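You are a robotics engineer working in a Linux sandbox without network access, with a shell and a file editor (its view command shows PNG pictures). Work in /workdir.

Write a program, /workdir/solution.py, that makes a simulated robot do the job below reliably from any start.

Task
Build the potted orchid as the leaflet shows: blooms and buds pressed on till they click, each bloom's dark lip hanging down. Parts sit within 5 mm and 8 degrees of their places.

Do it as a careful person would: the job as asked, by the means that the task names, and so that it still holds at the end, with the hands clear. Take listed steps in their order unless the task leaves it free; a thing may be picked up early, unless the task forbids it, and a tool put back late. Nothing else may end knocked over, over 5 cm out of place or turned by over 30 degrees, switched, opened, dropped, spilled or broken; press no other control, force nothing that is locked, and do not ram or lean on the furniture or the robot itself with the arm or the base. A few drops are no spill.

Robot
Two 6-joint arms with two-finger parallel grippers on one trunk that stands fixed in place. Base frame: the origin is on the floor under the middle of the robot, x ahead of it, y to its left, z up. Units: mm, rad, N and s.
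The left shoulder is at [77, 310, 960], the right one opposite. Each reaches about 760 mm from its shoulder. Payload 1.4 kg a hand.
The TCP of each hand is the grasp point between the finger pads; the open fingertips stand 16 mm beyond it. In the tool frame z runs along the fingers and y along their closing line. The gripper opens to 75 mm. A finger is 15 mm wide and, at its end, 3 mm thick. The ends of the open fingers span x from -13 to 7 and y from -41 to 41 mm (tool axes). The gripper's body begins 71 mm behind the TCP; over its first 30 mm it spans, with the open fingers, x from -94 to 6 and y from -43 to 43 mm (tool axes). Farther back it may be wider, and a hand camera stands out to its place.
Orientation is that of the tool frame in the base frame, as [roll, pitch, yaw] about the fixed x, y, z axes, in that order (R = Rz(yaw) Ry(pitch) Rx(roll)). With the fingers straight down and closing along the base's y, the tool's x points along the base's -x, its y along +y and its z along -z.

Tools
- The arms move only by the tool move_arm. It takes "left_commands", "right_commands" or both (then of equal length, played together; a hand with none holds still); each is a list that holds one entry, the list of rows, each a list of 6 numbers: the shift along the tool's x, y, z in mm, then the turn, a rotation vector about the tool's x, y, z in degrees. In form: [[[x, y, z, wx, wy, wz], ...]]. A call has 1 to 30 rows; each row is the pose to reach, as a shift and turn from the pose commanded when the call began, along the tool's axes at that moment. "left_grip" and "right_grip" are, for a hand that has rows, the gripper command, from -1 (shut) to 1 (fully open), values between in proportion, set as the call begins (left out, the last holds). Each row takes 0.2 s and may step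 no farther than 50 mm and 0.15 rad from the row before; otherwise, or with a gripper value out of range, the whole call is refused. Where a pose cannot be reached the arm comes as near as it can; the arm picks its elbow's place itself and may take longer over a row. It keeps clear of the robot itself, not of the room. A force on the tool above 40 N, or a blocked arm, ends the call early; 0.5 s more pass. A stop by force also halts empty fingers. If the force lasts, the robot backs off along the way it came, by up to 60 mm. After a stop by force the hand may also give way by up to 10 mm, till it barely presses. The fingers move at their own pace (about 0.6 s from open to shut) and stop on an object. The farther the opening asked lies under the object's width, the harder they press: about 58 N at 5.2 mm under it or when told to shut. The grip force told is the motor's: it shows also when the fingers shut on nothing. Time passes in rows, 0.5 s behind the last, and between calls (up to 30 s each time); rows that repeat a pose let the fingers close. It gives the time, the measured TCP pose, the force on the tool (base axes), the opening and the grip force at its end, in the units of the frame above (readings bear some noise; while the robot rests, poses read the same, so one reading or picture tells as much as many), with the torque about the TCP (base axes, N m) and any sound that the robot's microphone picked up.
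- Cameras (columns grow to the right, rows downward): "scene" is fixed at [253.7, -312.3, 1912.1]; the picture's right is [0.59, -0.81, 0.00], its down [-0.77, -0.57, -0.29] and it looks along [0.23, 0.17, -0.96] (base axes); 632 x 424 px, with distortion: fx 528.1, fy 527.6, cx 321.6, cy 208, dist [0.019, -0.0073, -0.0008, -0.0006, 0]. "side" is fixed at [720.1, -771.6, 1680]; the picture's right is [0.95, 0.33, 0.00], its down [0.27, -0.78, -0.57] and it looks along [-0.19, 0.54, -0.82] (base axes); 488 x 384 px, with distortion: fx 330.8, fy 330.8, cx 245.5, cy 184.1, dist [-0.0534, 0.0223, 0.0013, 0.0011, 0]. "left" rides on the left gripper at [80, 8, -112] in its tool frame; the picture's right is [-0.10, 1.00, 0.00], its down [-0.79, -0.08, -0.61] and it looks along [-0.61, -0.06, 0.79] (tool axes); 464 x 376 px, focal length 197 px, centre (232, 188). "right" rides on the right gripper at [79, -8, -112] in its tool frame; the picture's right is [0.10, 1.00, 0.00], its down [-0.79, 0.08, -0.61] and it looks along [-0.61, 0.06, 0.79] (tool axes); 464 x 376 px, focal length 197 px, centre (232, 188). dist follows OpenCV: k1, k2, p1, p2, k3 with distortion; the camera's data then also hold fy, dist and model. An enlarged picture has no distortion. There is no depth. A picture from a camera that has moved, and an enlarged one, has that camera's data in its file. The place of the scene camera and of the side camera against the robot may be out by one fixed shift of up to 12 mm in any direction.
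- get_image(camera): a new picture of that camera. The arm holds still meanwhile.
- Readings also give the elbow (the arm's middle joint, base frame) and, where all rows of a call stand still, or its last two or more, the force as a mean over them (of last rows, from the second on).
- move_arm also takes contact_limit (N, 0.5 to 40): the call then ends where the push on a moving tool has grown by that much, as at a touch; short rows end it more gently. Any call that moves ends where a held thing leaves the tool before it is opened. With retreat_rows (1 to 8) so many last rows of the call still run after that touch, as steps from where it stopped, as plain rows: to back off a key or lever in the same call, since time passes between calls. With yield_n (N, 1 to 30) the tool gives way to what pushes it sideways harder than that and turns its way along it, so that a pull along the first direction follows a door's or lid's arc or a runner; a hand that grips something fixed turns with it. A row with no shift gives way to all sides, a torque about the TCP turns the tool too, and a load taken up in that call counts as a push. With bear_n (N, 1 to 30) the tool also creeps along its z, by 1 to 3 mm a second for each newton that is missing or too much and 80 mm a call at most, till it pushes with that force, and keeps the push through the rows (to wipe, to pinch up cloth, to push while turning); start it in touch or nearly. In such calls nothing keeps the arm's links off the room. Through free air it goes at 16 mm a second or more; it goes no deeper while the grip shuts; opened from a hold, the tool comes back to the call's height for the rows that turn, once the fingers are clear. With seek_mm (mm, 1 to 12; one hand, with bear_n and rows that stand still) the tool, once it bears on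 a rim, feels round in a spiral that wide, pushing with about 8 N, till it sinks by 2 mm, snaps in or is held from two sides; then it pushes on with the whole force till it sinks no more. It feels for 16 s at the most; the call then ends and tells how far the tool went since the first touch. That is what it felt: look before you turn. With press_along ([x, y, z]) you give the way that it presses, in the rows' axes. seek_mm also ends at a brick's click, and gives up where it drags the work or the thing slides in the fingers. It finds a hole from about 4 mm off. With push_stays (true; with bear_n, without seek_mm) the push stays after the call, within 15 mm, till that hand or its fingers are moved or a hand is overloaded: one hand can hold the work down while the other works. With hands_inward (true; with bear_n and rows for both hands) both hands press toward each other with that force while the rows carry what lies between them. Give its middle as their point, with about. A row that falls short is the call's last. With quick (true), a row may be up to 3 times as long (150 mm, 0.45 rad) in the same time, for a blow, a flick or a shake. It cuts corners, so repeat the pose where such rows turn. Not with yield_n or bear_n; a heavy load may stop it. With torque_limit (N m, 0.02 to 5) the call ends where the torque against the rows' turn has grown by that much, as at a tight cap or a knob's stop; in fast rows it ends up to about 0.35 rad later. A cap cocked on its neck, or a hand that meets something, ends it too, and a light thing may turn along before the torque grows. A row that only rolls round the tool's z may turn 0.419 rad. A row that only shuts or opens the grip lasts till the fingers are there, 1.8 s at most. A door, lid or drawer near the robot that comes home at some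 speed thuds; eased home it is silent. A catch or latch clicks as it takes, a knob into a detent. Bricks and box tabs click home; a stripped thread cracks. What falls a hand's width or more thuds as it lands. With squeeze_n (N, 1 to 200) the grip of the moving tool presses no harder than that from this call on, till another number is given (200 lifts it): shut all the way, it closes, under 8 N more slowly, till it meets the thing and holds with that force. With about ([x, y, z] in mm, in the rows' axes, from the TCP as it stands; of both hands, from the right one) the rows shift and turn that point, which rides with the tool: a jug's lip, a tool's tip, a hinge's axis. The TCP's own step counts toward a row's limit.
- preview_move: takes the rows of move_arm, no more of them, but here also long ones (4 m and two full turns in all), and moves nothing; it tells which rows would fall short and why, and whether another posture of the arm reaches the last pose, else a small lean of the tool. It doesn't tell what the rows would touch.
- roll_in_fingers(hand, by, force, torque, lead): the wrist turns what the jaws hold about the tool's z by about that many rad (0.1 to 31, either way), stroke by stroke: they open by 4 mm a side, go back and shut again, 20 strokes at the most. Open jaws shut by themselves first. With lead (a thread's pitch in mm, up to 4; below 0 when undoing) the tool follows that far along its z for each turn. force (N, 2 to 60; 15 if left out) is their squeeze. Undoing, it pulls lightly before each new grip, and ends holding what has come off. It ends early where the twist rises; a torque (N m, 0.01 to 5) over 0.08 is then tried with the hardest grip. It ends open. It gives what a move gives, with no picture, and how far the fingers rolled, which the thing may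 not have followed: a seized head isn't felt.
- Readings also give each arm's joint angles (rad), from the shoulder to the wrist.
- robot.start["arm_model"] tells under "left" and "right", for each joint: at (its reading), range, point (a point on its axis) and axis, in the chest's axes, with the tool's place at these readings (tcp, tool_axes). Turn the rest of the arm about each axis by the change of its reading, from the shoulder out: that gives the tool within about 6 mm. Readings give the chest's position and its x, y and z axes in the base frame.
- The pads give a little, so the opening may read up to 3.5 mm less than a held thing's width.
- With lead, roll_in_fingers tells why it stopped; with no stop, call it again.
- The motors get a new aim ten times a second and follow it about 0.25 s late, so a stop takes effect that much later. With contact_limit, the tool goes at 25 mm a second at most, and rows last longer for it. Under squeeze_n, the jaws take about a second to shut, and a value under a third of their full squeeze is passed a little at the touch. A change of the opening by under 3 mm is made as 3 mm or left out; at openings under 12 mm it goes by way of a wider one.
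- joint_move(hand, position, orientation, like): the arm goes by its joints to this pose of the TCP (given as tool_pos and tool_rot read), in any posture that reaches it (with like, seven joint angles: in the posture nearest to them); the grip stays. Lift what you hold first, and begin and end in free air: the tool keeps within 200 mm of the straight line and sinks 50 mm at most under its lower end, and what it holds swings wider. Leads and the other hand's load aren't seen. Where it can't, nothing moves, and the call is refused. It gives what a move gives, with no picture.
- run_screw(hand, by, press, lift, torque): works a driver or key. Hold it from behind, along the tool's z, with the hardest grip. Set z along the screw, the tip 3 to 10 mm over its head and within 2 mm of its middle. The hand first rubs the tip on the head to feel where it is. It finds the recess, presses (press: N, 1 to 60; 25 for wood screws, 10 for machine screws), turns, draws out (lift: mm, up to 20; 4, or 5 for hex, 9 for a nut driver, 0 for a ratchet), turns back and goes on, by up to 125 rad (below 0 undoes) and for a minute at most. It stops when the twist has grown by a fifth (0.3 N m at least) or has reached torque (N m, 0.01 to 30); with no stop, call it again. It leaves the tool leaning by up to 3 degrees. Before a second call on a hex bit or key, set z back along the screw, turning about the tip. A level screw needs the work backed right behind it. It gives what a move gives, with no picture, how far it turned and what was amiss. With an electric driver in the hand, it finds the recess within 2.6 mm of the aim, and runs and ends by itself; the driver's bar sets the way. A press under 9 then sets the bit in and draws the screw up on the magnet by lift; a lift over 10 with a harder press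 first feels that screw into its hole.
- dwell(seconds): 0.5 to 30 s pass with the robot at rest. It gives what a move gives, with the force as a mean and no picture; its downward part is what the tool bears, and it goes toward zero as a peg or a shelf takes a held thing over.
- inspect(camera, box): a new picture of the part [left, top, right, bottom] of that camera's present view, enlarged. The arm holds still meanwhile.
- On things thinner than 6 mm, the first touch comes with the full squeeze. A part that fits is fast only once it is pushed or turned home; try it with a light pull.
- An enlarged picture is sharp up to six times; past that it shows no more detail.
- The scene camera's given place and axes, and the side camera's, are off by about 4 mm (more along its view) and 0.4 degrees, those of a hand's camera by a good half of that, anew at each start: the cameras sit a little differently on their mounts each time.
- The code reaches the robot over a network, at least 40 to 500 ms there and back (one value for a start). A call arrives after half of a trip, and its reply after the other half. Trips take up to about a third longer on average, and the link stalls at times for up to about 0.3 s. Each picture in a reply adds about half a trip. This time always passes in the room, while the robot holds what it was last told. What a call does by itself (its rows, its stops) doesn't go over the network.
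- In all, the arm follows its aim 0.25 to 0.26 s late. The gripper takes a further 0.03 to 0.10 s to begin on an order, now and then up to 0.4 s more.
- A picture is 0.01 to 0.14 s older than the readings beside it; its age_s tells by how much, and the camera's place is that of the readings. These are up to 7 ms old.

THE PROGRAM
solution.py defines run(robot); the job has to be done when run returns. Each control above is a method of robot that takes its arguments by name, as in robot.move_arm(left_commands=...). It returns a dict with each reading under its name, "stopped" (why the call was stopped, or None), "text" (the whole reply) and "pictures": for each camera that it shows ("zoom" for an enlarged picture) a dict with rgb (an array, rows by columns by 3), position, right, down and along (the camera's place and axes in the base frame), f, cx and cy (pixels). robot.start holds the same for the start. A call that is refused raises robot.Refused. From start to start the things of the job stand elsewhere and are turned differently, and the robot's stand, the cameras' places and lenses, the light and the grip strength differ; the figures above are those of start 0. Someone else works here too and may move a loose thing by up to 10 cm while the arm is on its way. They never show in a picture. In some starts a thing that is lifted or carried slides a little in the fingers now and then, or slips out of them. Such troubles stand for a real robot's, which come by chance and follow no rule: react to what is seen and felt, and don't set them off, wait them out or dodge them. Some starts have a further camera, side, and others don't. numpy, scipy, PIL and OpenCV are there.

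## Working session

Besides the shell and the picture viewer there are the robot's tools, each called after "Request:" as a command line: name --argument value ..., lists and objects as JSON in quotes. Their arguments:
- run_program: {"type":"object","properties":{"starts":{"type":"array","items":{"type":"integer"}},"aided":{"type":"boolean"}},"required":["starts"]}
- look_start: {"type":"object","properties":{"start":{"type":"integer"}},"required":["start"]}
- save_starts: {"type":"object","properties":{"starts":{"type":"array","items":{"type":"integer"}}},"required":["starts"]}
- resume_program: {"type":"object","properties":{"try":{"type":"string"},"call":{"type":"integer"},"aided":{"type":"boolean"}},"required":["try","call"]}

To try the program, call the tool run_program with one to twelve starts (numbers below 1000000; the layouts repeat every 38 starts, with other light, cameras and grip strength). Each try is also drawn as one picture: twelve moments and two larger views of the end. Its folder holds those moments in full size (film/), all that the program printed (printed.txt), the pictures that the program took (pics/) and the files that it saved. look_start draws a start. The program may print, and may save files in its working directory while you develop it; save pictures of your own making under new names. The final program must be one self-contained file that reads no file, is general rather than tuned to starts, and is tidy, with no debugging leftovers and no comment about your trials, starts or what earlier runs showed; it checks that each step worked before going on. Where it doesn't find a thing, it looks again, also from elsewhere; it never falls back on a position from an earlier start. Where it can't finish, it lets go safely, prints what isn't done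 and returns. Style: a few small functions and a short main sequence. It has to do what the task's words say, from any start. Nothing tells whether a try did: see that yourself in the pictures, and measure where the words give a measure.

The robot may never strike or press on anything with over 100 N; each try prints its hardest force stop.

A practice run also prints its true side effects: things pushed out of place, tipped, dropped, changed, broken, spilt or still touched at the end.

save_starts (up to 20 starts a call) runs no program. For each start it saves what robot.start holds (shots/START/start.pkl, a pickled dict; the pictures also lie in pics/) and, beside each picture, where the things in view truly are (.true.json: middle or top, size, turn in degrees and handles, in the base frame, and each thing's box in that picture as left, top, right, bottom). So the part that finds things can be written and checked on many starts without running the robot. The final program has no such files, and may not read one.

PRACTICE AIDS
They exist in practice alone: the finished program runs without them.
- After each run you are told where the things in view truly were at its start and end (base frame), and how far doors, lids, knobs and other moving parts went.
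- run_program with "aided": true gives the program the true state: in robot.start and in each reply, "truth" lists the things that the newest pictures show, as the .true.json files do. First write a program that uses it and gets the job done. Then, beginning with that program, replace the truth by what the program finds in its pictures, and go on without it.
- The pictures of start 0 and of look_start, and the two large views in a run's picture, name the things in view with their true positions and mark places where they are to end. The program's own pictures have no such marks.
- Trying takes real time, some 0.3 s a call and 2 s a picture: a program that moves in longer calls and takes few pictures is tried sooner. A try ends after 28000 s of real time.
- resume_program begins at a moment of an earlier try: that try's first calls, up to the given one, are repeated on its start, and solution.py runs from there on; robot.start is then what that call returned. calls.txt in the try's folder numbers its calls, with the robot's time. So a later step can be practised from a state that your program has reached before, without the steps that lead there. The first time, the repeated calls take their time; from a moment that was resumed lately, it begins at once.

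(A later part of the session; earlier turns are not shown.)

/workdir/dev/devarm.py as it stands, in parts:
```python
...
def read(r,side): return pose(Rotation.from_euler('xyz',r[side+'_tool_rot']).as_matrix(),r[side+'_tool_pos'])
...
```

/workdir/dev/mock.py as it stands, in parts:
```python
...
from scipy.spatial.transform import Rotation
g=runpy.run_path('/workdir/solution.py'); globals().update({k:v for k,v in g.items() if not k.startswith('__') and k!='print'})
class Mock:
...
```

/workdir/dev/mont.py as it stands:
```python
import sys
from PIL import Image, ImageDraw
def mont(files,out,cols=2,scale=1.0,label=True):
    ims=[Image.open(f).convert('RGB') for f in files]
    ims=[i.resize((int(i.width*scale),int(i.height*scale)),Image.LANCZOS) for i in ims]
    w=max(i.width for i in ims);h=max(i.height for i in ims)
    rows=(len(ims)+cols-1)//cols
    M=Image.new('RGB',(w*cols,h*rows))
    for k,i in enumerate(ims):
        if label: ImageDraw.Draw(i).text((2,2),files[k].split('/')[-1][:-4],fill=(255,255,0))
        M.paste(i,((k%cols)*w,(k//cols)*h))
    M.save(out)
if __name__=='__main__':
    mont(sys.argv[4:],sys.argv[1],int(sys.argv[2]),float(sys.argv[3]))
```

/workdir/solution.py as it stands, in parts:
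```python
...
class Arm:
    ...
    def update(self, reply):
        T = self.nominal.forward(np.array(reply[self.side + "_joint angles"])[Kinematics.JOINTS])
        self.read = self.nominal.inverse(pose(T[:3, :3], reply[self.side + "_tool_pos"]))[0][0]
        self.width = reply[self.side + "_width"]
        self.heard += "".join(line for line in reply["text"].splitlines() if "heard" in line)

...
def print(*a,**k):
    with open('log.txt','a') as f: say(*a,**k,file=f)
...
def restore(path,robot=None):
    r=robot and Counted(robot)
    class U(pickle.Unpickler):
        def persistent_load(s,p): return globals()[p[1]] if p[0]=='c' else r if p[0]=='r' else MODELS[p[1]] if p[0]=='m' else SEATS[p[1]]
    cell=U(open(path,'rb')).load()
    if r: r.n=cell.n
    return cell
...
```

View /tmp/m.png

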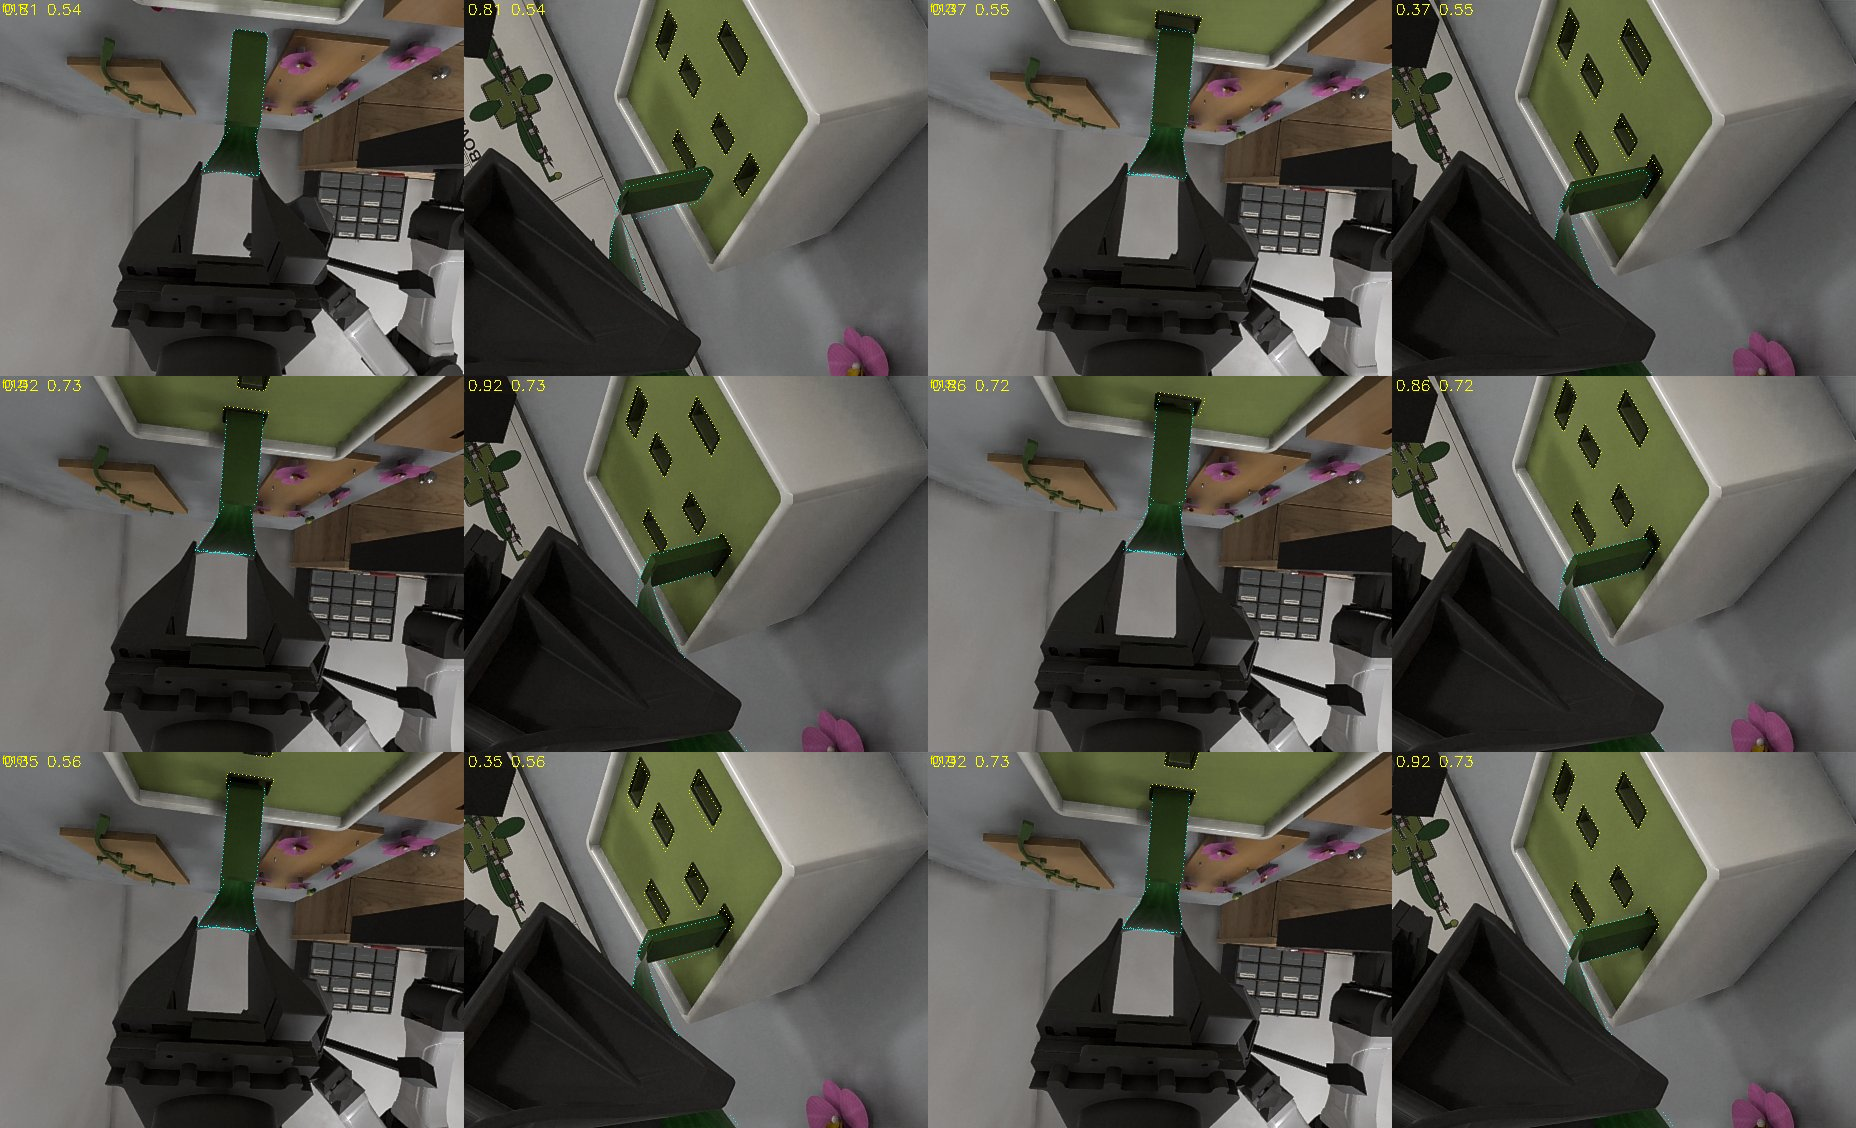

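```bash
cd /workdir && cut -c1-150 runs/023_start2/log.txt | tail -n +150 | grep -v locate | sed 's/^ *//' | awk '/offset/{printf "%s %s %s %s %s; ", $1,$2,$3,$4,$5; next} /approach|wiggle/{printf "%s ", substr($2,1,3); next} {print}' | head -70
```

```text
app [264|532] offset 2.1 33.4 0.5deg; app [269|539] offset 0.7 38.0 0.5deg; wig [272|544] offset 1.4 35.7 0.5deg; app [277|551] offset 1.8 39.3 0.5deg; app [281|556] offset 0.7 37.1 0.3deg; wig [284|561] offset 3.1 34.7 0.8deg; app [289|568] offset 2.1 36.9 1.0deg; app [292|575] offset 1.4 33.5 0.2deg; [293|577] TROUBLE the long leaf doesn't go in
build_step: the long leaf doesn't go in
[293|577] recover
[293|577] check_hold right
[294|577] lay_down right T[311.  96. 768.]
[296|588] check_hold right
[298|592] enter right miss [-0.2  2.9  0.6] 0.2deg F [0.8, 0.2, 2.9]
[298|592] release right
[300|595] search
[322|616] build_step #0 long leaf
[322|616] examine right long leaf@[371  97 759] T[377.  97. 791.]
[326|627] grasp right long leaf@[369 101 763] 345
app [332|637] enter right miss [-0.1 -1.1 -1. ] 0.6deg F [-6.1, -8.6, 1.0]
[334|640] shut right 35 N width 38.3
[334|640] take right long leaf tcp in thing [46.5  1.  59.5] z [ 0.86  0.01 -0.5 ] y [-0.    1.    0.01] tilt 29
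[335|642] check_hold right
[336|642] put_in right #0 long leaf
[337|648] watch left 0.6
[338|652] -> True cpu 0.2
[340|652] offset 1.6 56.9 2.2deg; app [345|660] offset 3.4 35.8 1.9deg; app [350|667] offset 1.2 40.6 1.8deg; wig [353|672] offset 1.2 33.6 0.7deg; wig [356|677] offset 1.1 34.4 1.6deg; wig [359|682] offset 3.1 34.1 0.8deg; [360|685] TROUBLE the long leaf or the pot isn't seen at the seat
build_step: the long leaf or the pot isn't seen at the seat
[360|685] recover
[360|685] check_hold right
[361|685] lay_down right T[307. 100. 768.]
[363|695] check_hold right
[365|699] enter right miss [ 0.  -0.2 -0. ] 0.2deg F [-0.4, 1.2, 3.0]
[365|699] release right
[367|702] search
[389|723] build_step #0 long leaf
[389|723] examine right long leaf@[358 102 749] T[379. 103. 774.]
[394|738] grasp right long leaf@[356 105 752] 577
app [401|749] enter right miss [0.8 0.2 1.7] 0.4deg F [-4.9, -8.1, 4.1]
[403|752] shut right 35 N width 38.9
[403|752] take right long leaf tcp in thing [59.3  1.1 61.4] z [ 0.81  0.01 -0.59] y [-0.01  1.    0.  ] tilt 35
[404|754] check_hold right
[405|754] put_in right #0 long leaf
[406|760] watch left 0.6
[407|765] -> True cpu 0.2
[409|765] offset 2.0 54.2 4.1deg; app [414|772] offset 1.5 33.4 2.1deg; app [419|779] offset 0.8 40.4 1.8deg; wig [422|784] offset 3.1 33.0 0.6deg; app [427|791] offset 1.9 40.9 0.2deg; app [430|794] offset 1.7 37.0 0.1deg; app [434|799] offset 0.3 37.3 0.5deg; wig [437|803] offset 2.0 36.8 0.9deg; app [442|811] offset 1.4 36.1 0.3deg; app [447|818] offset 1.7 37.3 0.6deg; app [452|825] offset 0.5 35.1 0.4deg; wig [455|830] offset 1.1 32.9 0.2deg; wig [458|835] offset 0.6 31.6 0.3deg; wig [461|840] offset 3.3 31.1 0.6deg; app [466|848] offset 1.2 40.0 0.6deg; wig [469|853] offset 0.5 36.2 0.3deg; wig [470|858] offset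 1.7 36.8 0.6deg; [471|860] TROUBLE the long leaf doesn't go in
build_step: the long leaf doesn't go in
CHECKPOINT c_build_step01 call 471 t 860 pics 218 cpu 120 real 748
[471|860] recover
[471|860] check_hold right
[473] TXT heard: thud
[473|861] TROUBLE a long leaf isn't in the hand
[473|861] search
[495|887] build_step #1 long leaf
[495|887] examine left long leaf@[386 -67 755] T[401. -88. 779.]
[499|898] grasp left long leaf@[385 -70 756] 1377
app [504|907] enter left miss [ 1.   1.5 -0.1] 0.2deg F [-7.7, 8.5, 1.4]
[506|909] shut left 35 N width 5.7
[506|909] take left long leaf tcp in thing [ 72.1 -18.7  54.4] z [ 0.4   0.91 -0.07] y [ 0.19 -0.01  0.98] tilt 28
[507|911] check_hold left
[508|911] put_in left #1 long leaf
[509|917] watch right 0.6
[510|922] -> True cpu 0.3
[512|922] offset 2.4 54.0 1.6deg; app [516|927] offset 2.7 36.5 0.8deg; app [520|931] offset 0.4 37.4 0.1deg; wig [523|936] offset 0.3 32.7 0.3deg; wig [526|941] offset 0.6 29.2 0.4deg; wig [529|946] offset 1.3 13.8 0.6deg; [529|946] release left pot@[489  -1 780]
[531|950] check_seat [left,right] #1 long leaf
[533|950] offset 1.6 13.9 3.5deg; [533|950] -> [1.6,13.9,3.5] cpu 0.2
[533|950] press_down #1 long leaf 0
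[535|955] shut right 20 N width 0.8
app [542|976] enter right miss [ 0.2 -0.1 -0.4] 0.4deg F [0.9, -0.6, 3.3]
[542|976] offset 1.6 13.9 3.5deg; [546|984] check_seat [right] #1 long leaf
[547|984] watch left 0.6
[549|992] -> True cpu 0.3
[550|992] watch right 0.6
[551|997] -> True cpu 0.2
[552|997] TROUBLE the long leaf isn't in its seat
build_step: the long leaf isn't in its seat
Traceback (most recent call last):
```

```bash
cd /workdir && cut -c1-150 runs/023_start3/log.txt | sed 's/^ *//' | awk '/offset/{printf "%s %s %s %s; ", $1,$3,$4,$5; next} /approach|wiggle/{printf "%s ", substr($2,1,3); next} /locate True/{next} {print}' | head -120
```

```text
[2|11] search
CHECKPOINT c_calibrate call 11 t 11 pics 9 cpu 11 real 33
[11|11] calibrate
CHECKPOINT c_place_pot call 59 t 180 pics 29 cpu 28 real 140
[59|179] place_pot
[59|179] choose_pot_place
[59|179] -> T[507. -90. 740.] cpu 9.9
[59|179] move_aside long leaf@[429 -84 768] S[ 507. -124.  787.] [pot@[507 -90 780],long leaf@[507   0 808]]
[59|179] find_stopover long leaf@[429 -84 768] S[ 507. -124.  787.] [pot@[507 -90 780],long leaf@[507   0 808]]
[59|179] -> S[ 415. -493.  740.] cpu 3.2
[59|179] examine right long leaf@[429 -84 768] T[368. -80. 786.]
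[63|202] grasp right long leaf@[428 -83 769] 56
app [67|212] enter right miss [ 0.1 -0.1  0. ] 0.3deg F [-6.5, -4.1, 2.4]
[69|214] shut right 35 N width 13.8
[69|214] take right long leaf tcp in thing [-4.1  1.  43.6] z [ 0.59  0.01 -0.81] y [-0.01  1.    0.  ] tilt 33
[70|217] check_hold right
[71|217] lay_down right T[ 415. -493.  740.]
[72|225] check_hold right
[75|230] enter right miss [0.6 0.6 1.3] 0.3deg F [1.4, 0.1, 6.9]
[75|230] release right
[77|233] drag_pot
app app [91|262] enter right miss [2.1 2.1 2.8] 1.5deg F [-1.8, 0.0, 6.7]
[93|265] shut right 40 N width 61.9
CHECKPOINT c_make_room call 101 t 280 pics 38 cpu 44 real 224
[101|280] make_room
CHECKPOINT c_build_step00 call 101 t 280 pics 38 cpu 67 real 252
[101|280] build_step #0 long leaf
[101|280] examine right long leaf@[317 -99 749] T[ 317. -100.  783.]
[105|312] grasp right long leaf@[314 -99 750] 345
app [109|320] enter right miss [ 0.5 -0.6 -0.7] 0.1deg F [-4.4, -3.4, 2.4]
[111|323] shut right 35 N width 38.3
[111|323] take right long leaf tcp in thing [46.9 -2.7 60.1] z [ 0.87 -0.01 -0.5 ] y [ 0.01  1.   -0.01] tilt 42
[112|325] check_hold right
[113|325] put_in right #0 long leaf
[114|331] watch left 0.6
[115|337] -> True cpu 0.3
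[117|337] 5.6 60.5 2.5deg; app [122|345] 2.8 34.3 0.5deg; app [126|351] 1.1 37.1 1.6deg; wig [129|358] 2.0 30.3 3.0deg; wig [132|364] 0.8 16.2 3.5deg; wig [135|370] 0.7 13.4 0.7deg; [135|370] release right pot@[507 -91 779]
[137|375] check_seat [right,left] #0 long leaf
[139|375] 1.4 12.8 4.2deg; [139|375] -> [1.4,12.8,4.2] cpu 0.2
[139|375] press_down #0 long leaf 0
[141|382] shut right 20 N width 0.0
app [146|401] enter right miss [ 0.1 -0.1 -0.2] 0.3deg F [0.3, -0.5, 3.8]
[146|401] 1.4 12.8 4.2deg; [150|411] check_seat [right] #0 long leaf
[151|411] 1.3 11.6 4.0deg; [151|411] -> [1.3,11.6,4.0] cpu 0.1
[151|411] press_down #0 long leaf 1
[153|416] shut right 20 N width 0.0
app [160|435] enter right miss [-4.2 -3.7  0.6] 1.1deg F [-7.5, -2.9, 5.3]
[160|435] 1.3 11.6 4.0deg; [164|445] check_seat [right] #0 long leaf
[165|445] 5.4 3.1 3.2deg; [165|445] watch left 0.6
[166|452] -> True cpu 0.3
[167|452] 0.6 12.8 2.1deg; [167|452] -> [0.6,12.8,2.1] cpu 0.5
[167|452] press_down #0 long leaf 2
[169|458] shut right 20 N width 0.0
app [175|475] enter right miss [-0.4  0.7  0.9] 0.3deg F [-1.3, 0.9, 2.3]
[175|475] 0.6 12.8 2.1deg; [179|487] check_seat [right] #0 long leaf
[180|487] 3.7 5.3 2.8deg; [180|487] -> [3.7,5.3,2.8] cpu 0.1
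[180|487] press_down #0 long leaf 3
[182|493] shut right 20 N width 0.0
app [187|502] enter right miss [ 2.5 -1.   7.8] 0.6deg F [-12.0, -7.5, 5.2]
[187|502] 3.7 5.3 2.8deg; [191|514] check_seat [right] #0 long leaf
[192|514] 5.0 4.1 2.1deg; [192|514] watch left 0.6
[193|522] -> True cpu 0.3
[194|522] 1.8 13.7 3.0deg; [194|522] -> [1.8,13.7,3.0] cpu 0.6
[194|522] press_down #0 long leaf 4
[196|527] shut right 20 N width 0.0
app [200|539] enter right miss [-0.  -0.3  0.5] 0.3deg F [0.1, 0.9, 3.4]
[200|539] 1.8 13.7 3.0deg; [205|555] TROUBLE the long leaf doesn't sit right
build_step: the long leaf doesn't sit right
[205|555] recover
[205|555] search
[215|562] build_step #0 long leaf
[215|562] check_seat [left] #0 long leaf
[216|562] locate False pot 0.00 [ 0.  0.  0. -0. -0. -0.] long leaf 0.00 [ 0.  0.  0.  0. -0.  0.]
[216|562] watch left 0.6
[218|579] -> True cpu 0.2
[219|579] 3.6 6.0 1.9deg; [219|579] -> [3.6,6.0,1.9] cpu 0.4
[219|579] press_down #0 long leaf 0
[221|585] shut right 20 N width 0.0
app [228|607] enter right miss [ 3.1 -1.9  2.3] 0.2deg F [-10.5, -6.9, 2.9]
[228|607] 3.6 6.0 1.9deg; [232|615] check_seat [right] #0 long leaf
[233|615] 5.5 4.2 1.7deg; [233|615] watch left 0.6
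[234|622] -> True cpu 0.2
[235|622] 2.7 14.2 2.9deg; [235|622] -> [2.7,14.2,2.9] cpu 0.4
[235|622] press_down #0 long leaf 1
[237|628] shut right 20 N width 0.0
app [241|641] enter right miss [-0.7 -0.4 -0.4] 0.0deg F [0.1, 1.8, 2.9]
[241|641] 2.7 14.2 2.9deg; [245|652] check_seat [right] #0 long leaf
[246|652] 5.3 6.3 2.1deg; [246|652] watch left 0.6
[247|658] -> True cpu 0.2
[248|658] 1.2 13.3 2.8deg; [248|658] -> [1.2,13.3,2.8] cpu 0.3
[248|658] press_down #0 long leaf 2
[250|663] shut right 20 N width 0.0
app [254|675] enter right miss [ 0.2 -0.6  0.3] 0.3deg F [0.0, 0.6, 4.1]
[254|675] 1.2 13.3 2.8deg; [258|687] check_seat [right] #0 long leaf
[259|687] 5.5 3.2 1.8deg; [259|687] watch left 0.6
[260|694] -> True cpu 0.2
[261|694] 1.5 13.6 2.4deg; [261|694] -> [1.5,13.6,2.4] cpu 0.4
[261|694] press_down #0 long leaf 3
[263|699] shut right 20 N width 0.0
app [267|712] enter right miss [-0.8 -0.8 -0.1] 0.2deg F [-0.3, 1.3, 3.1]
[267|712] 1.5 13.6 2.4deg; [271|725] check_seat [right] #0 long leaf
[272|725] 2.9 6.3 5.5deg; [272|725] -> [2.9,6.3,5.5] cpu 0.1
[272|725] press_down #0 long leaf 4
[274|731] shut right 20 N width 0.0
app [279|740] enter right miss [ 1.6 -1.7  6.3] 0.2deg F [-10.9, -6.0, 5.7]
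[279|740] 2.9 6.3 5.5deg; [283|754] TROUBLE the long leaf doesn't sit right
build_step: the long leaf doesn't sit right
[283|754] recover
[283|754] search
[293|760] build_step #0 long leaf
[293|760] check_seat [left] #0 long leaf
[294|760] locate False pot 0.00 [ 0.  0.  0. -0.  0.  0.] long leaf 0.00 [-0. -0. -0. -0. -0.  0.]
[294|760] watch left 0.6
[296|777] -> True cpu 0.2
[297|777] 4.1 4.5 1.7deg; [297|777] -> [4.1,4.5,1.7] cpu 0.3
[297|777] press_down #0 long leaf 0
[299|783] shut right 20 N width 0.0
app [308|810] enter right miss [ 2.9 -2.7  1.6] 0.4deg F [-9.7, -7.8, 1.9]
[308|810] 4.1 4.5 1.7deg; [312|819] check_seat [right] #0 long leaf
[313|819] 4.5 4.9 3.3deg; [313|819] -> [4.5,4.9,3.3] cpu 0.1
```

```bash
cd /workdir && tail -32 runs/023_start2/log.txt | head -22 | cut -c1-200; cd runs/023_start2; python /workdir/dev/mont.py /tmp/m.png 3 1 f0533.jpg f0547.jpg f0550.jpg f0552.jpg; sed -n 530,552p calls.txt | cut -c1-200
```

```text
  [541|974] approach right miss [-0.   0.3  0.1] 0.4deg F [0.1, -0.7, 2.7]
  [542|976] enter right miss [ 0.2 -0.1 -0.4] 0.4deg F [0.9, -0.6, 3.3]
  [542|976]    offset 1.6 13.9 3.5deg [ 0.4  1.6 13.9  2.8  2.2  0.2]
 [546|984] check_seat [right] #1 long leaf
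  [547|984] locate False pot 0.00 [-0.  0.  0. -0. -0.  0.] long leaf 0.00 [-0.  0. -0.  0. -0.  0.]
  [547|984] watch left 0.6
   [549|992] -> True cpu 0.3
  [550|992] locate False pot 0.00 [-0.  0.  0. -0. -0.  0.] long leaf 0.06 [-0.  0. -0.  0. -0.  0.]
  [550|992] watch right 0.6
   [551|997] -> True cpu 0.2
  [552|997] locate False pot 0.00 [-0.  0.  0. -0. -0.  0.] long leaf 0.00 [-0.  0. -0.  0. -0.  0.]
  [552|997] TROUBLE the long leaf isn't in its seat
build_step: the long leaf isn't in its seat
Traceback (most recent call last):
  File "solution.py", line 2281, in guarded
    try: f(*a)
         ~^^^^
  File "solution.py", line 2153, in run
    attempt(cell, build_step, seat)
    ~~~~~~~^^^^^^^^^^^^^^^^^^^^^^^^
  File "solution.py", line 2295, in attempt
    return _attempt2(cell,step,*details,**k)
530 948.0 s move_arm
531 950.2 s move_arm
532 950.2 s inspect
533 950.4 s inspect
534 954.4 s move_arm
535 955.2 s move_arm
536 959.6 s move_arm
537 964.0 s move_arm
538 967.0 s move_arm
539 969.3 s move_arm
540 971.7 s move_arm
541 974.1 s move_arm
542 976.1 s move_arm
543 978.8 s move_arm
544 980.8 s move_arm
545 982.9 s move_arm
546 984.0 s move_arm
547 984.1 s inspect
548 988.7 s move_arm
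549 992.9 s move_arm
550 992.9 s inspect
551 997.9 s move_arm
552 997.9 s inspect
```

View /tmp/m.png

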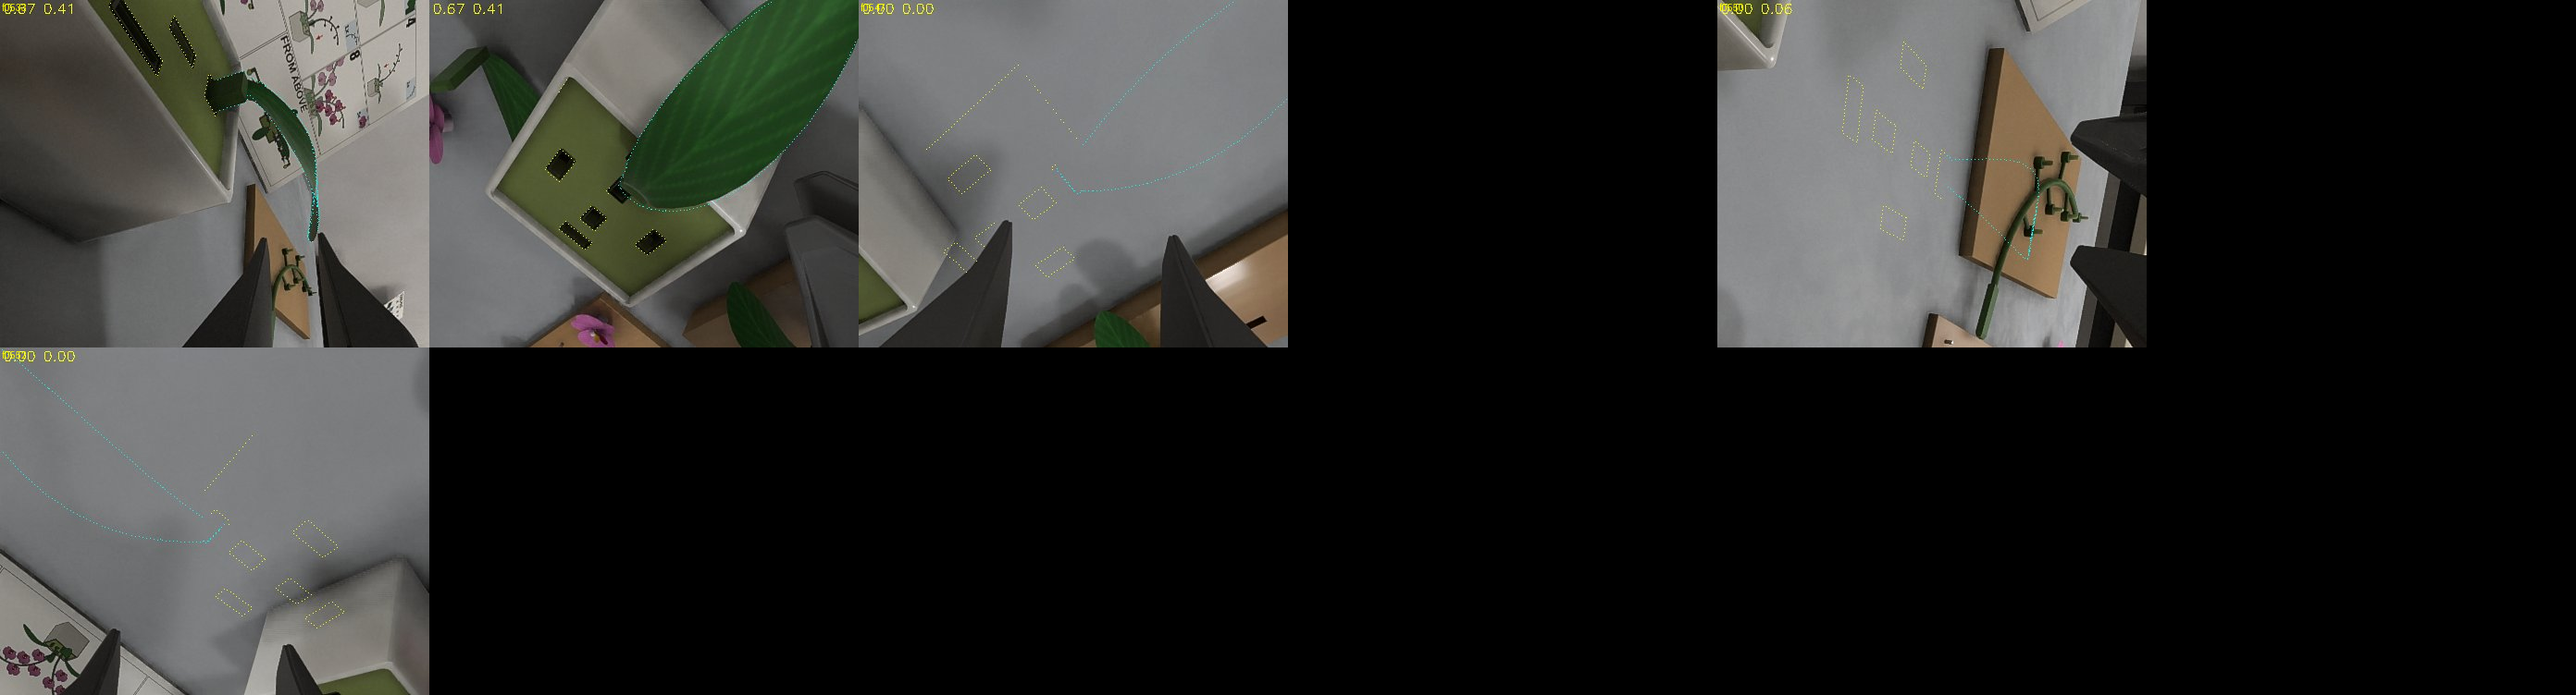

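View /workdir/runs/023_start3/film.png

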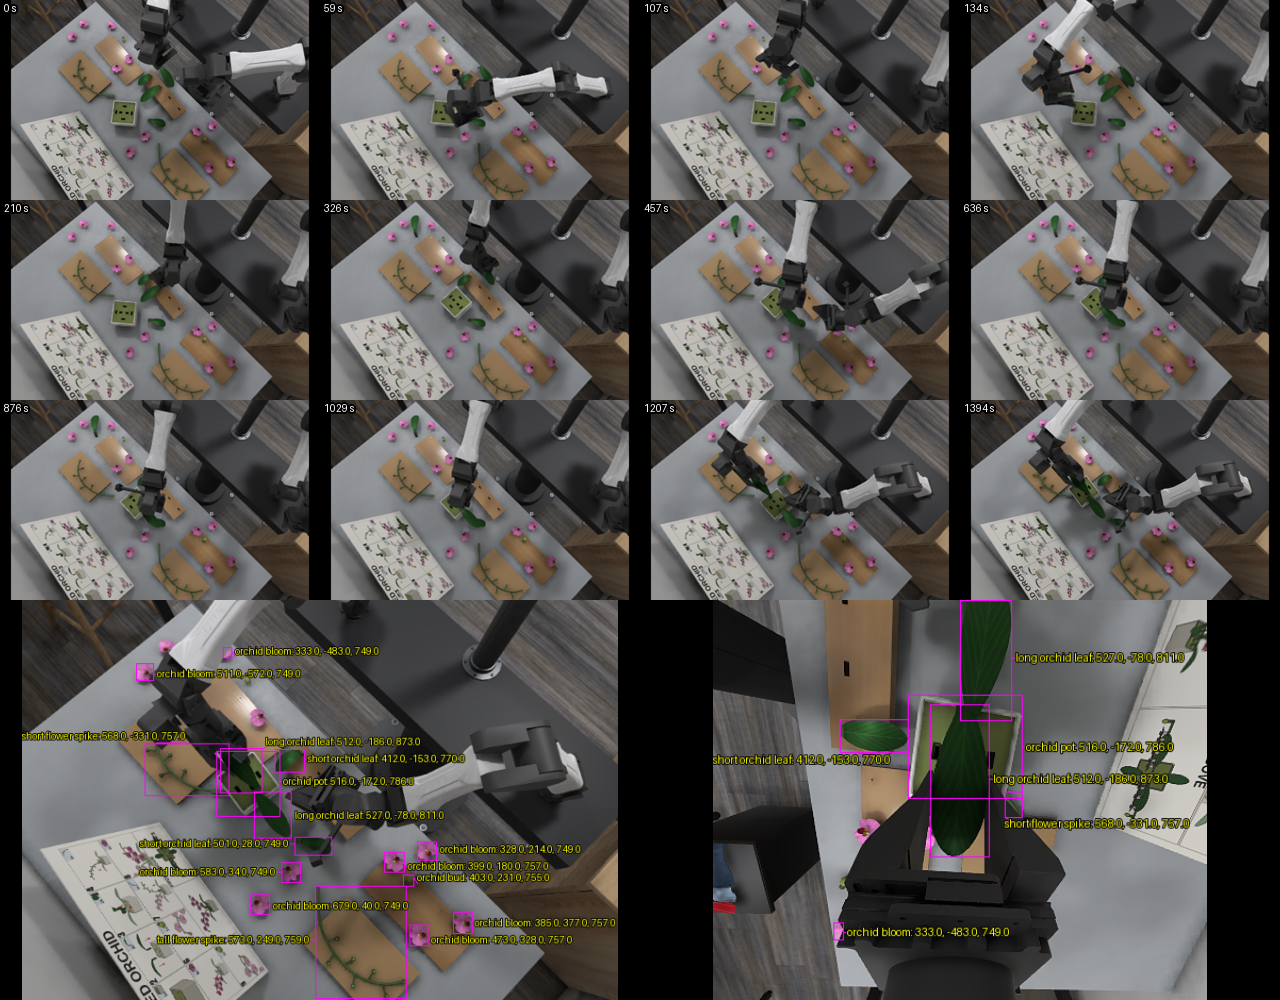

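```bash
cd /workdir && grep -n "build_step #1" runs/023_start3/log.txt | head; awk '/build_step #1/{f=1} f' runs/023_start3/log.txt | cut -c1-170 | sed 's/^ *//' | head -60
```

```text
304:[445|1162] build_step #1 long leaf
377:[540|1337] build_step #1 long leaf
[445|1162] build_step #1 long leaf
[445|1162] examine right long leaf@[ 381 -535  749] T[ 376. -542.  781.]
[450|1176] locate True long leaf 0.95 [ 3.8 -1.4  3.  -0.1 -0.2 -0.3]
[450|1176] grasp right long leaf@[ 377 -538  751] 397
[454|1184] approach right miss [ 0.7  1.5 -1. ] 0.2deg F [-1.0, -0.2, 3.6]
[455|1187] enter right miss [-0.7 -0.2  0.7] 0.4deg F [-0.4, -0.9, 2.3]
[457|1189] shut right 35 N width 38.8
[457|1189] take right long leaf tcp in thing [54.4 -0.9 60.4] z [-0.31  0.   -0.95] y [0. 1. 0.] tilt 36
[458|1192] check_hold right
[459|1192] locate True long leaf 0.94 [-1.4  0.4 -0.3  0.3  0.3 -0.2]
[459|1192] put_in right #1 long leaf
[460|1197] watch left 0.6
[462|1207] -> True cpu 0.2
[464|1207] locate True pot 0.91 [ 3.2  1.9  0.5 -0.2 -0.1 -1.2] long leaf 0.87 [-1.6  0.1  0.2  0.1  2.6  0. ]
[464|1207]    offset 1.8 57.7 3.1deg [-1.3 -1.2 57.7  0.3  2.8  1.3]
[466|1212] approach right miss [0.2 0.1 1.2] 0.3deg F [0.3, 1.7, 2.5]
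[468|1212] locate True pot 0.90 [-0.2 -0.6 -1.1 -0.1 -0.  -0. ] long leaf 0.85 [-0.5 -0.1  0.1 -0.2  0.7 -0.1]
[468|1212]    offset 1.4 39.1 0.7deg [-1.2  0.8 39.1 -0.1  0.7 -0.2]
[470|1218] approach right miss [-0.1 -0.3 -1. ] 0.2deg F [0.9, 0.6, 2.9]
[472|1218] locate True pot 0.89 [ 0.  -0.3  0.   0.  -0.   0. ] long leaf 0.86 [-1.4 -0.   1.  -0.1  0.9 -0.1]
[472|1218]    offset 1.1 37.0 0.8deg [-1.   0.3 37.  -0.2  0.8 -0.1]
[473|1224] wiggle right miss [-0.2  1.3  5.5] 0.9deg F [9.4, -0.9, 1.5]
[475|1224] locate True pot 0.90 [ 0.   1.   0.3  0.  -0.1  0.2] long leaf 0.84 [-0.1  0.1 -0.3  0.1 -0.   0. ]
[475|1224]    offset 1.1 36.1 0.9deg [-1.1  0.3 36.1  0.5  0.7  0. ]
[476|1230] wiggle right miss [ 0.3 -0.5  4.9] 0.7deg F [10.5, 0.8, 2.3]
[478|1230] locate True pot 0.88 [ 0.9 -1.  -0.1  0.   0.  -0.2] long leaf 0.88 [-0.   0.   0.1  0.1  0.1  0.1]
[478|1230]    offset 1.3 36.2 0.9deg [-1.1  0.7 36.2  0.5  0.7  0.2]
[479|1233] approach right miss [0.7 0.2 0.2] 0.1deg F [0.1, 1.8, 2.7]
[481|1233] locate True pot 0.89 [-1.   0.3 -0.3 -0.   0.   0. ] long leaf 0.81 [ 0.5 -0.2  0.4 -0.1  0.3 -0.4]
[481|1233]    offset 1.8 38.0 0.6deg [ 0.3  1.8 38.  -0.   0.5 -0.2]
[484|1241] approach right miss [-0.2 -0.9 -0.1] 0.3deg F [2.3, 1.1, 2.7]
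[486|1241] locate True pot 0.88 [ 0.1 -0.1  0.2 -0.  -0.   0.1] long leaf 0.78 [-0.3  0.1  0.2  0.1  0.2  0. ]
[486|1241]    offset 0.9 37.1 0.2deg [ 0.9  0.1 37.1 -0.   0.1 -0.2]
[487|1247] wiggle right miss [ 0.3 -2.5  5.9] 0.4deg F [8.4, 1.2, 2.3]
[489|1247] locate True pot 0.90 [ 0.6 -0.1  0.2 -0.  -0.1 -0. ] long leaf 0.85 [ 0.8 -0.1 -1.5 -0.1 -1.3  0.2]
[489|1247]    offset 3.0 35.0 1.2deg [ 2.9  0.8 35.   0.3 -1.1  0.3]
[492|1255] approach right miss [-0.7  0.2 -0.8] 0.2deg F [-3.5, 0.4, 2.0]
[494|1255] locate True pot 0.89 [-0.8  0.2 -0.4 -0.   0.1 -0. ] long leaf 0.86 [-1.3  0.1  1.7  0.1  1.1  0. ]
[494|1255]    offset 1.2 38.5 1.2deg [-1.2 -0.  38.5  0.1  1.2 -0. ]
[495|1260] wiggle right miss [ 0.5 -1.1  5.4] 1.0deg F [10.2, -1.3, 1.8]
[497|1260] locate True pot 0.88 [0.4 0.8 0.4 0.  0.  0.1] long leaf 0.89 [ 0.7 -0.  -0.7 -0.  -0.1 -0. ]
[497|1260]    offset 2.1 35.8 1.0deg [ 1.5  1.4 35.8  0.5  0.6 -0.5]
[499|1266] approach right miss [0.4 0.1 0.7] 0.2deg F [1.0, 0.7, 3.1]
[501|1266] locate True pot 0.88 [-0.3 -0.5 -0.3  0.  -0.  -0. ] long leaf 0.84 [-0.6  0.1  0.8  0.   0.6 -0.1]
[501|1266]    offset 2.3 38.6 0.8deg [-1.9  1.3 38.6  0.2  0.8 -0.1]
[502|1269] approach right miss [-0.3 -0.5 -0.6] 0.2deg F [0.7, 0.2, 2.3]
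[504|1269] locate True pot 0.89 [ 0.1 -0.3  0.1  0.   0.  -0. ] long leaf 0.84 [ 0.9 -0.1 -0.9 -0.1 -1.   0.1]
[504|1269]    offset 0.9 35.3 1.0deg [ 0.9 -0.1 35.3 -0.2 -1.   0.1]
[505|1275] wiggle right miss [ 0.1  1.6 -2.2] 0.3deg F [11.8, 0.7, -0.7]
[507|1275] locate True pot 0.89 [ 0.3  0.   0.8 -0.   0.   0. ] long leaf 0.81 [-0.4 -0.1  0.5 -0.   0.7 -0.1]
[507|1275]    offset 2.4 28.3 1.2deg [-2.4 -0.5 28.3 -0.2  1.1 -0.3]
[508|1281] wiggle right miss [-0.3  1.9  6.8] 0.8deg F [6.0, 0.1, 1.1]
[510|1281] locate True pot 0.90 [-0.2  0.2 -0.8 -0.   0.  -0. ] long leaf 0.80 [-0.5 -0.1  0.3 -0.1  0.6 -0. ]
[510|1281]    offset 2.9 21.9 1.4deg [-2.9  0.1 21.9 -0.1  1.4 -0.2]
[511|1287] wiggle right miss [-0.1  0.5  6.4] 0.8deg F [9.3, -1.7, 2.2]
[513|1287] locate True pot 0.88 [ 0.   0.3 -0.   0.1  0.   0.1] long leaf 0.88 [-2.7  0.3  2.7  0.5  2.2  0.5]
[513|1287]    offset 3.9 16.8 3.0deg [-3.8  0.5 16.8  0.6  3.   0.2]
[516|1295] approach right miss [-2.7 -1.  -5.3] 1.3deg F [1.4, 2.7, -2.0]
[518|1295] locate True pot 0.70 [-4.4 -9.3  5.3 -2.   0.8 -0. ] long leaf 0.69 [ 3.   0.2 -3.4  0.2 -2.1 -0.5]
[518|1295]    offset 2.8 21.7 0.5deg [-2.8  0.2 21.7 -0.1 -0.4 -0.3]
```

```bash
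cd /workdir/runs/023_start3; python /workdir/dev/mont.py /tmp/m.png 2 1 f0472.jpg f0486.jpg f0507.jpg f0513.jpg
```

```text
(no output)
```

View /tmp/m.png

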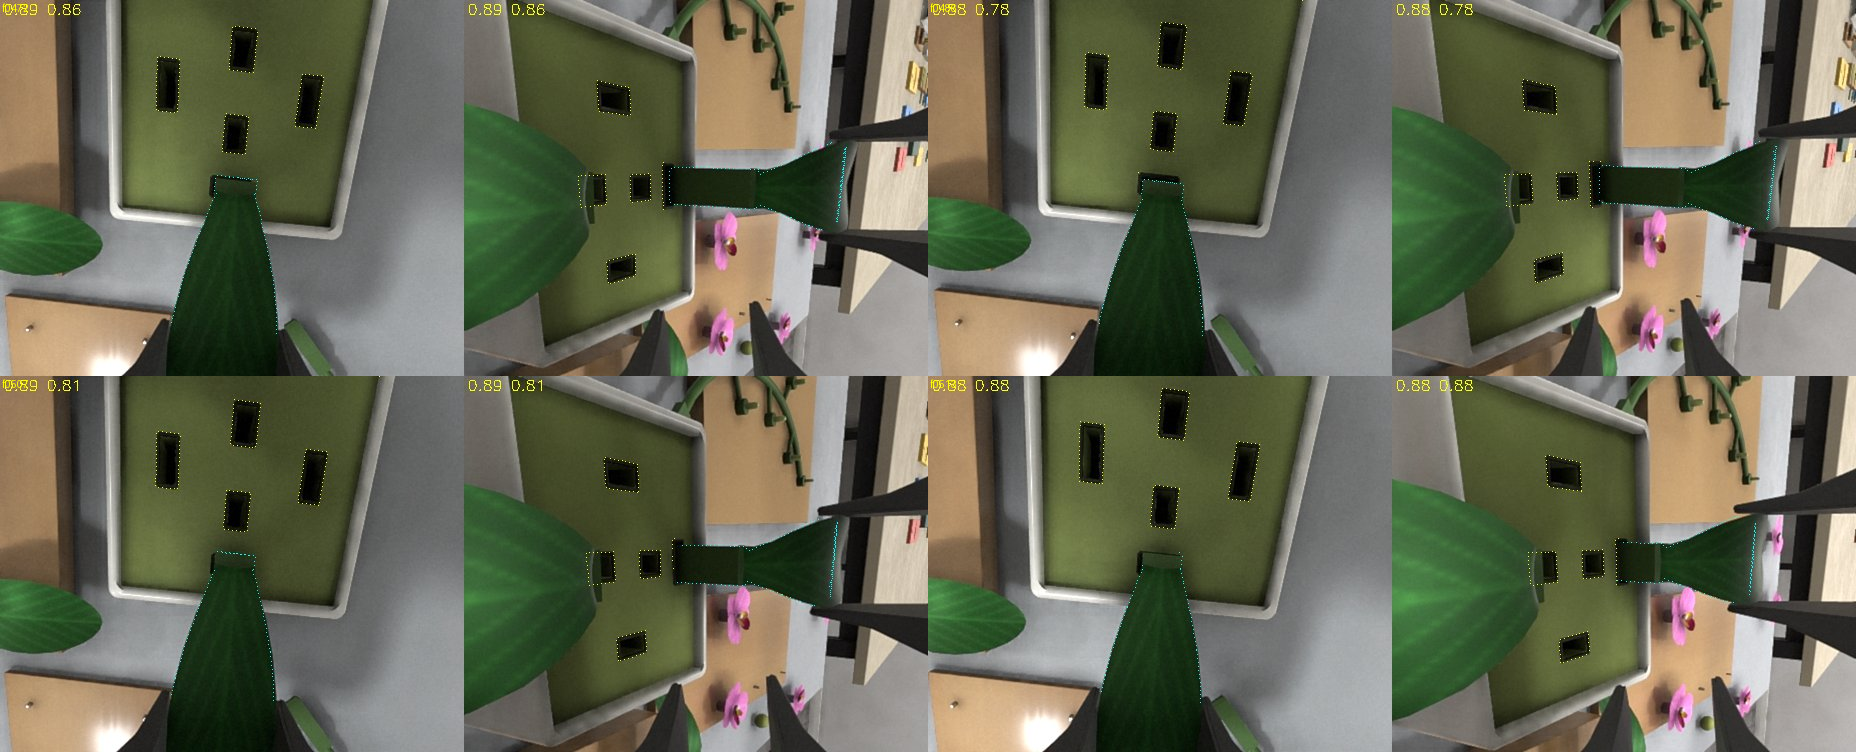

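```bash
cd /workdir && ls runs/023_start2/pics | tail -12; cat dev/off.py | head -40; cat > dev/g1.py <<'EOF'
import sys,runpy,json,glob,os
os.chdir('/tmp')
g=runpy.run_path('/workdir/solution.py'); globals().update({k:v for k,v in g.items() if not k.startswith('__') and k!='print'})
cell=restore('/workdir/runs/023_start2/c_build_step01.pkl')
for f in sorted(glob.glob('/workdir/runs/023_start2/pics/*.json'))[-7:]: print(f,open(f).read()[:300].replace('\n','').replace('  ',''))
EOF
python dev/g1.py
```

```text
577_zoom.json
577_zoom.png
580_zoom.json
580_zoom.png
581_zoom.json
581_zoom.png
596_zoom.json
596_zoom.png
599_zoom.json
599_zoom.png
601_zoom.json
601_zoom.png
exec(open('/workdir/dev/common.py').read())
class FakeRobot:
    def __init__(s,n): s.start=pickle.load(open(f'/workdir/shots/{n}/start.pkl','rb'))
def offline(n):
    cell=Cell(FakeRobot(n)); L,cell.table=pickle.load(open(f'/workdir/dev/layout{n}.pkl','rb')); cell.things=[Thing(k,T) for k,T in L]
    for t in cell.things:
        if t.kind in STEMS:
            m=t.middle; R=frame(Z,t.T[:3,0]); t.T=settle(t.kind,shift(*m)@R@shift(*-t.model.middle),cell.things)
    for a in cell.arms: a.read=a.goal=PARKS[0].copy()
    return cell
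/workdir/runs/023_start2/pics/576_zoom.json {"position": [403.2, 2.2, 875.3], "right": [-0.0253, -0.3237, 0.9459], "down": [-0.8827, -0.4368, -0.1732], "along": [0.4692, -0.8393, -0.2746], "f": 226.7, "cx": 266.8, "cy": 216.2, "age_s": 0.117}
/workdir/runs/023_start2/pics/577_zoom.json {"position": [524.7, -249.5, 1032.7], "right": [-0.7564, -0.4555, -0.4694], "down": [-0.5639, 0.0904, 0.8209], "along": [-0.3315, 0.8856, -0.3252], "f": 680.2, "cx": 176.8, "cy": 524.3, "age_s": 0.102}
/workdir/runs/023_start2/pics/580_zoom.json {"position": [364.2, 21.6, 868.0], "right": [-0.0149, -0.3523, 0.9358], "down": [-0.8871, -0.4272, -0.175], "along": [0.4614, -0.8328, -0.3061], "f": 309.1, "cx": 311.9, "cy": 294.7, "age_s": 0.118}
/workdir/runs/023_start2/pics/581_zoom.json {"position": [524.9, -249.5, 1032.8], "right": [-0.7563, -0.4553, -0.4697], "down": [-0.5641, 0.0902, 0.8208], "along": [-0.3313, 0.8857, -0.3251], "f": 680.2, "cx": 173.4, "cy": 524.3, "age_s": 0.104}
/workdir/runs/023_start2/pics/596_zoom.json {"position": [526.5, -88.7, 1011.8], "right": [-0.6166, -0.7798, -0.1079], "down": [-0.6808, 0.4594, 0.5705], "along": [-0.3954, 0.4252, -0.8142], "f": 505.5, "cx": 248.7, "cy": 316.2, "age_s": 0.117}
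/workdir/runs/023_start2/pics/599_zoom.json {"position": [422.5, 212.0, 946.7], "right": [0.1662, -0.4506, 0.8771], "down": [-0.9637, 0.1143, 0.2412], "along": [-0.209, -0.8853, -0.4154], "f": 662.0, "cx": 252.1, "cy": 503.6, "age_s": 0.103}
/workdir/runs/023_start2/pics/601_zoom.json {"position": [335.0, -66.8, 979.8], "right": [-0.506, 0.8149, -0.2828], "down": [0.2358, 0.4461, 0.8634], "along": [0.8297, 0.3702, -0.4178], "f": 525.8, "cx": 216.0, "cy": 385.3, "age_s": 0.114}
```

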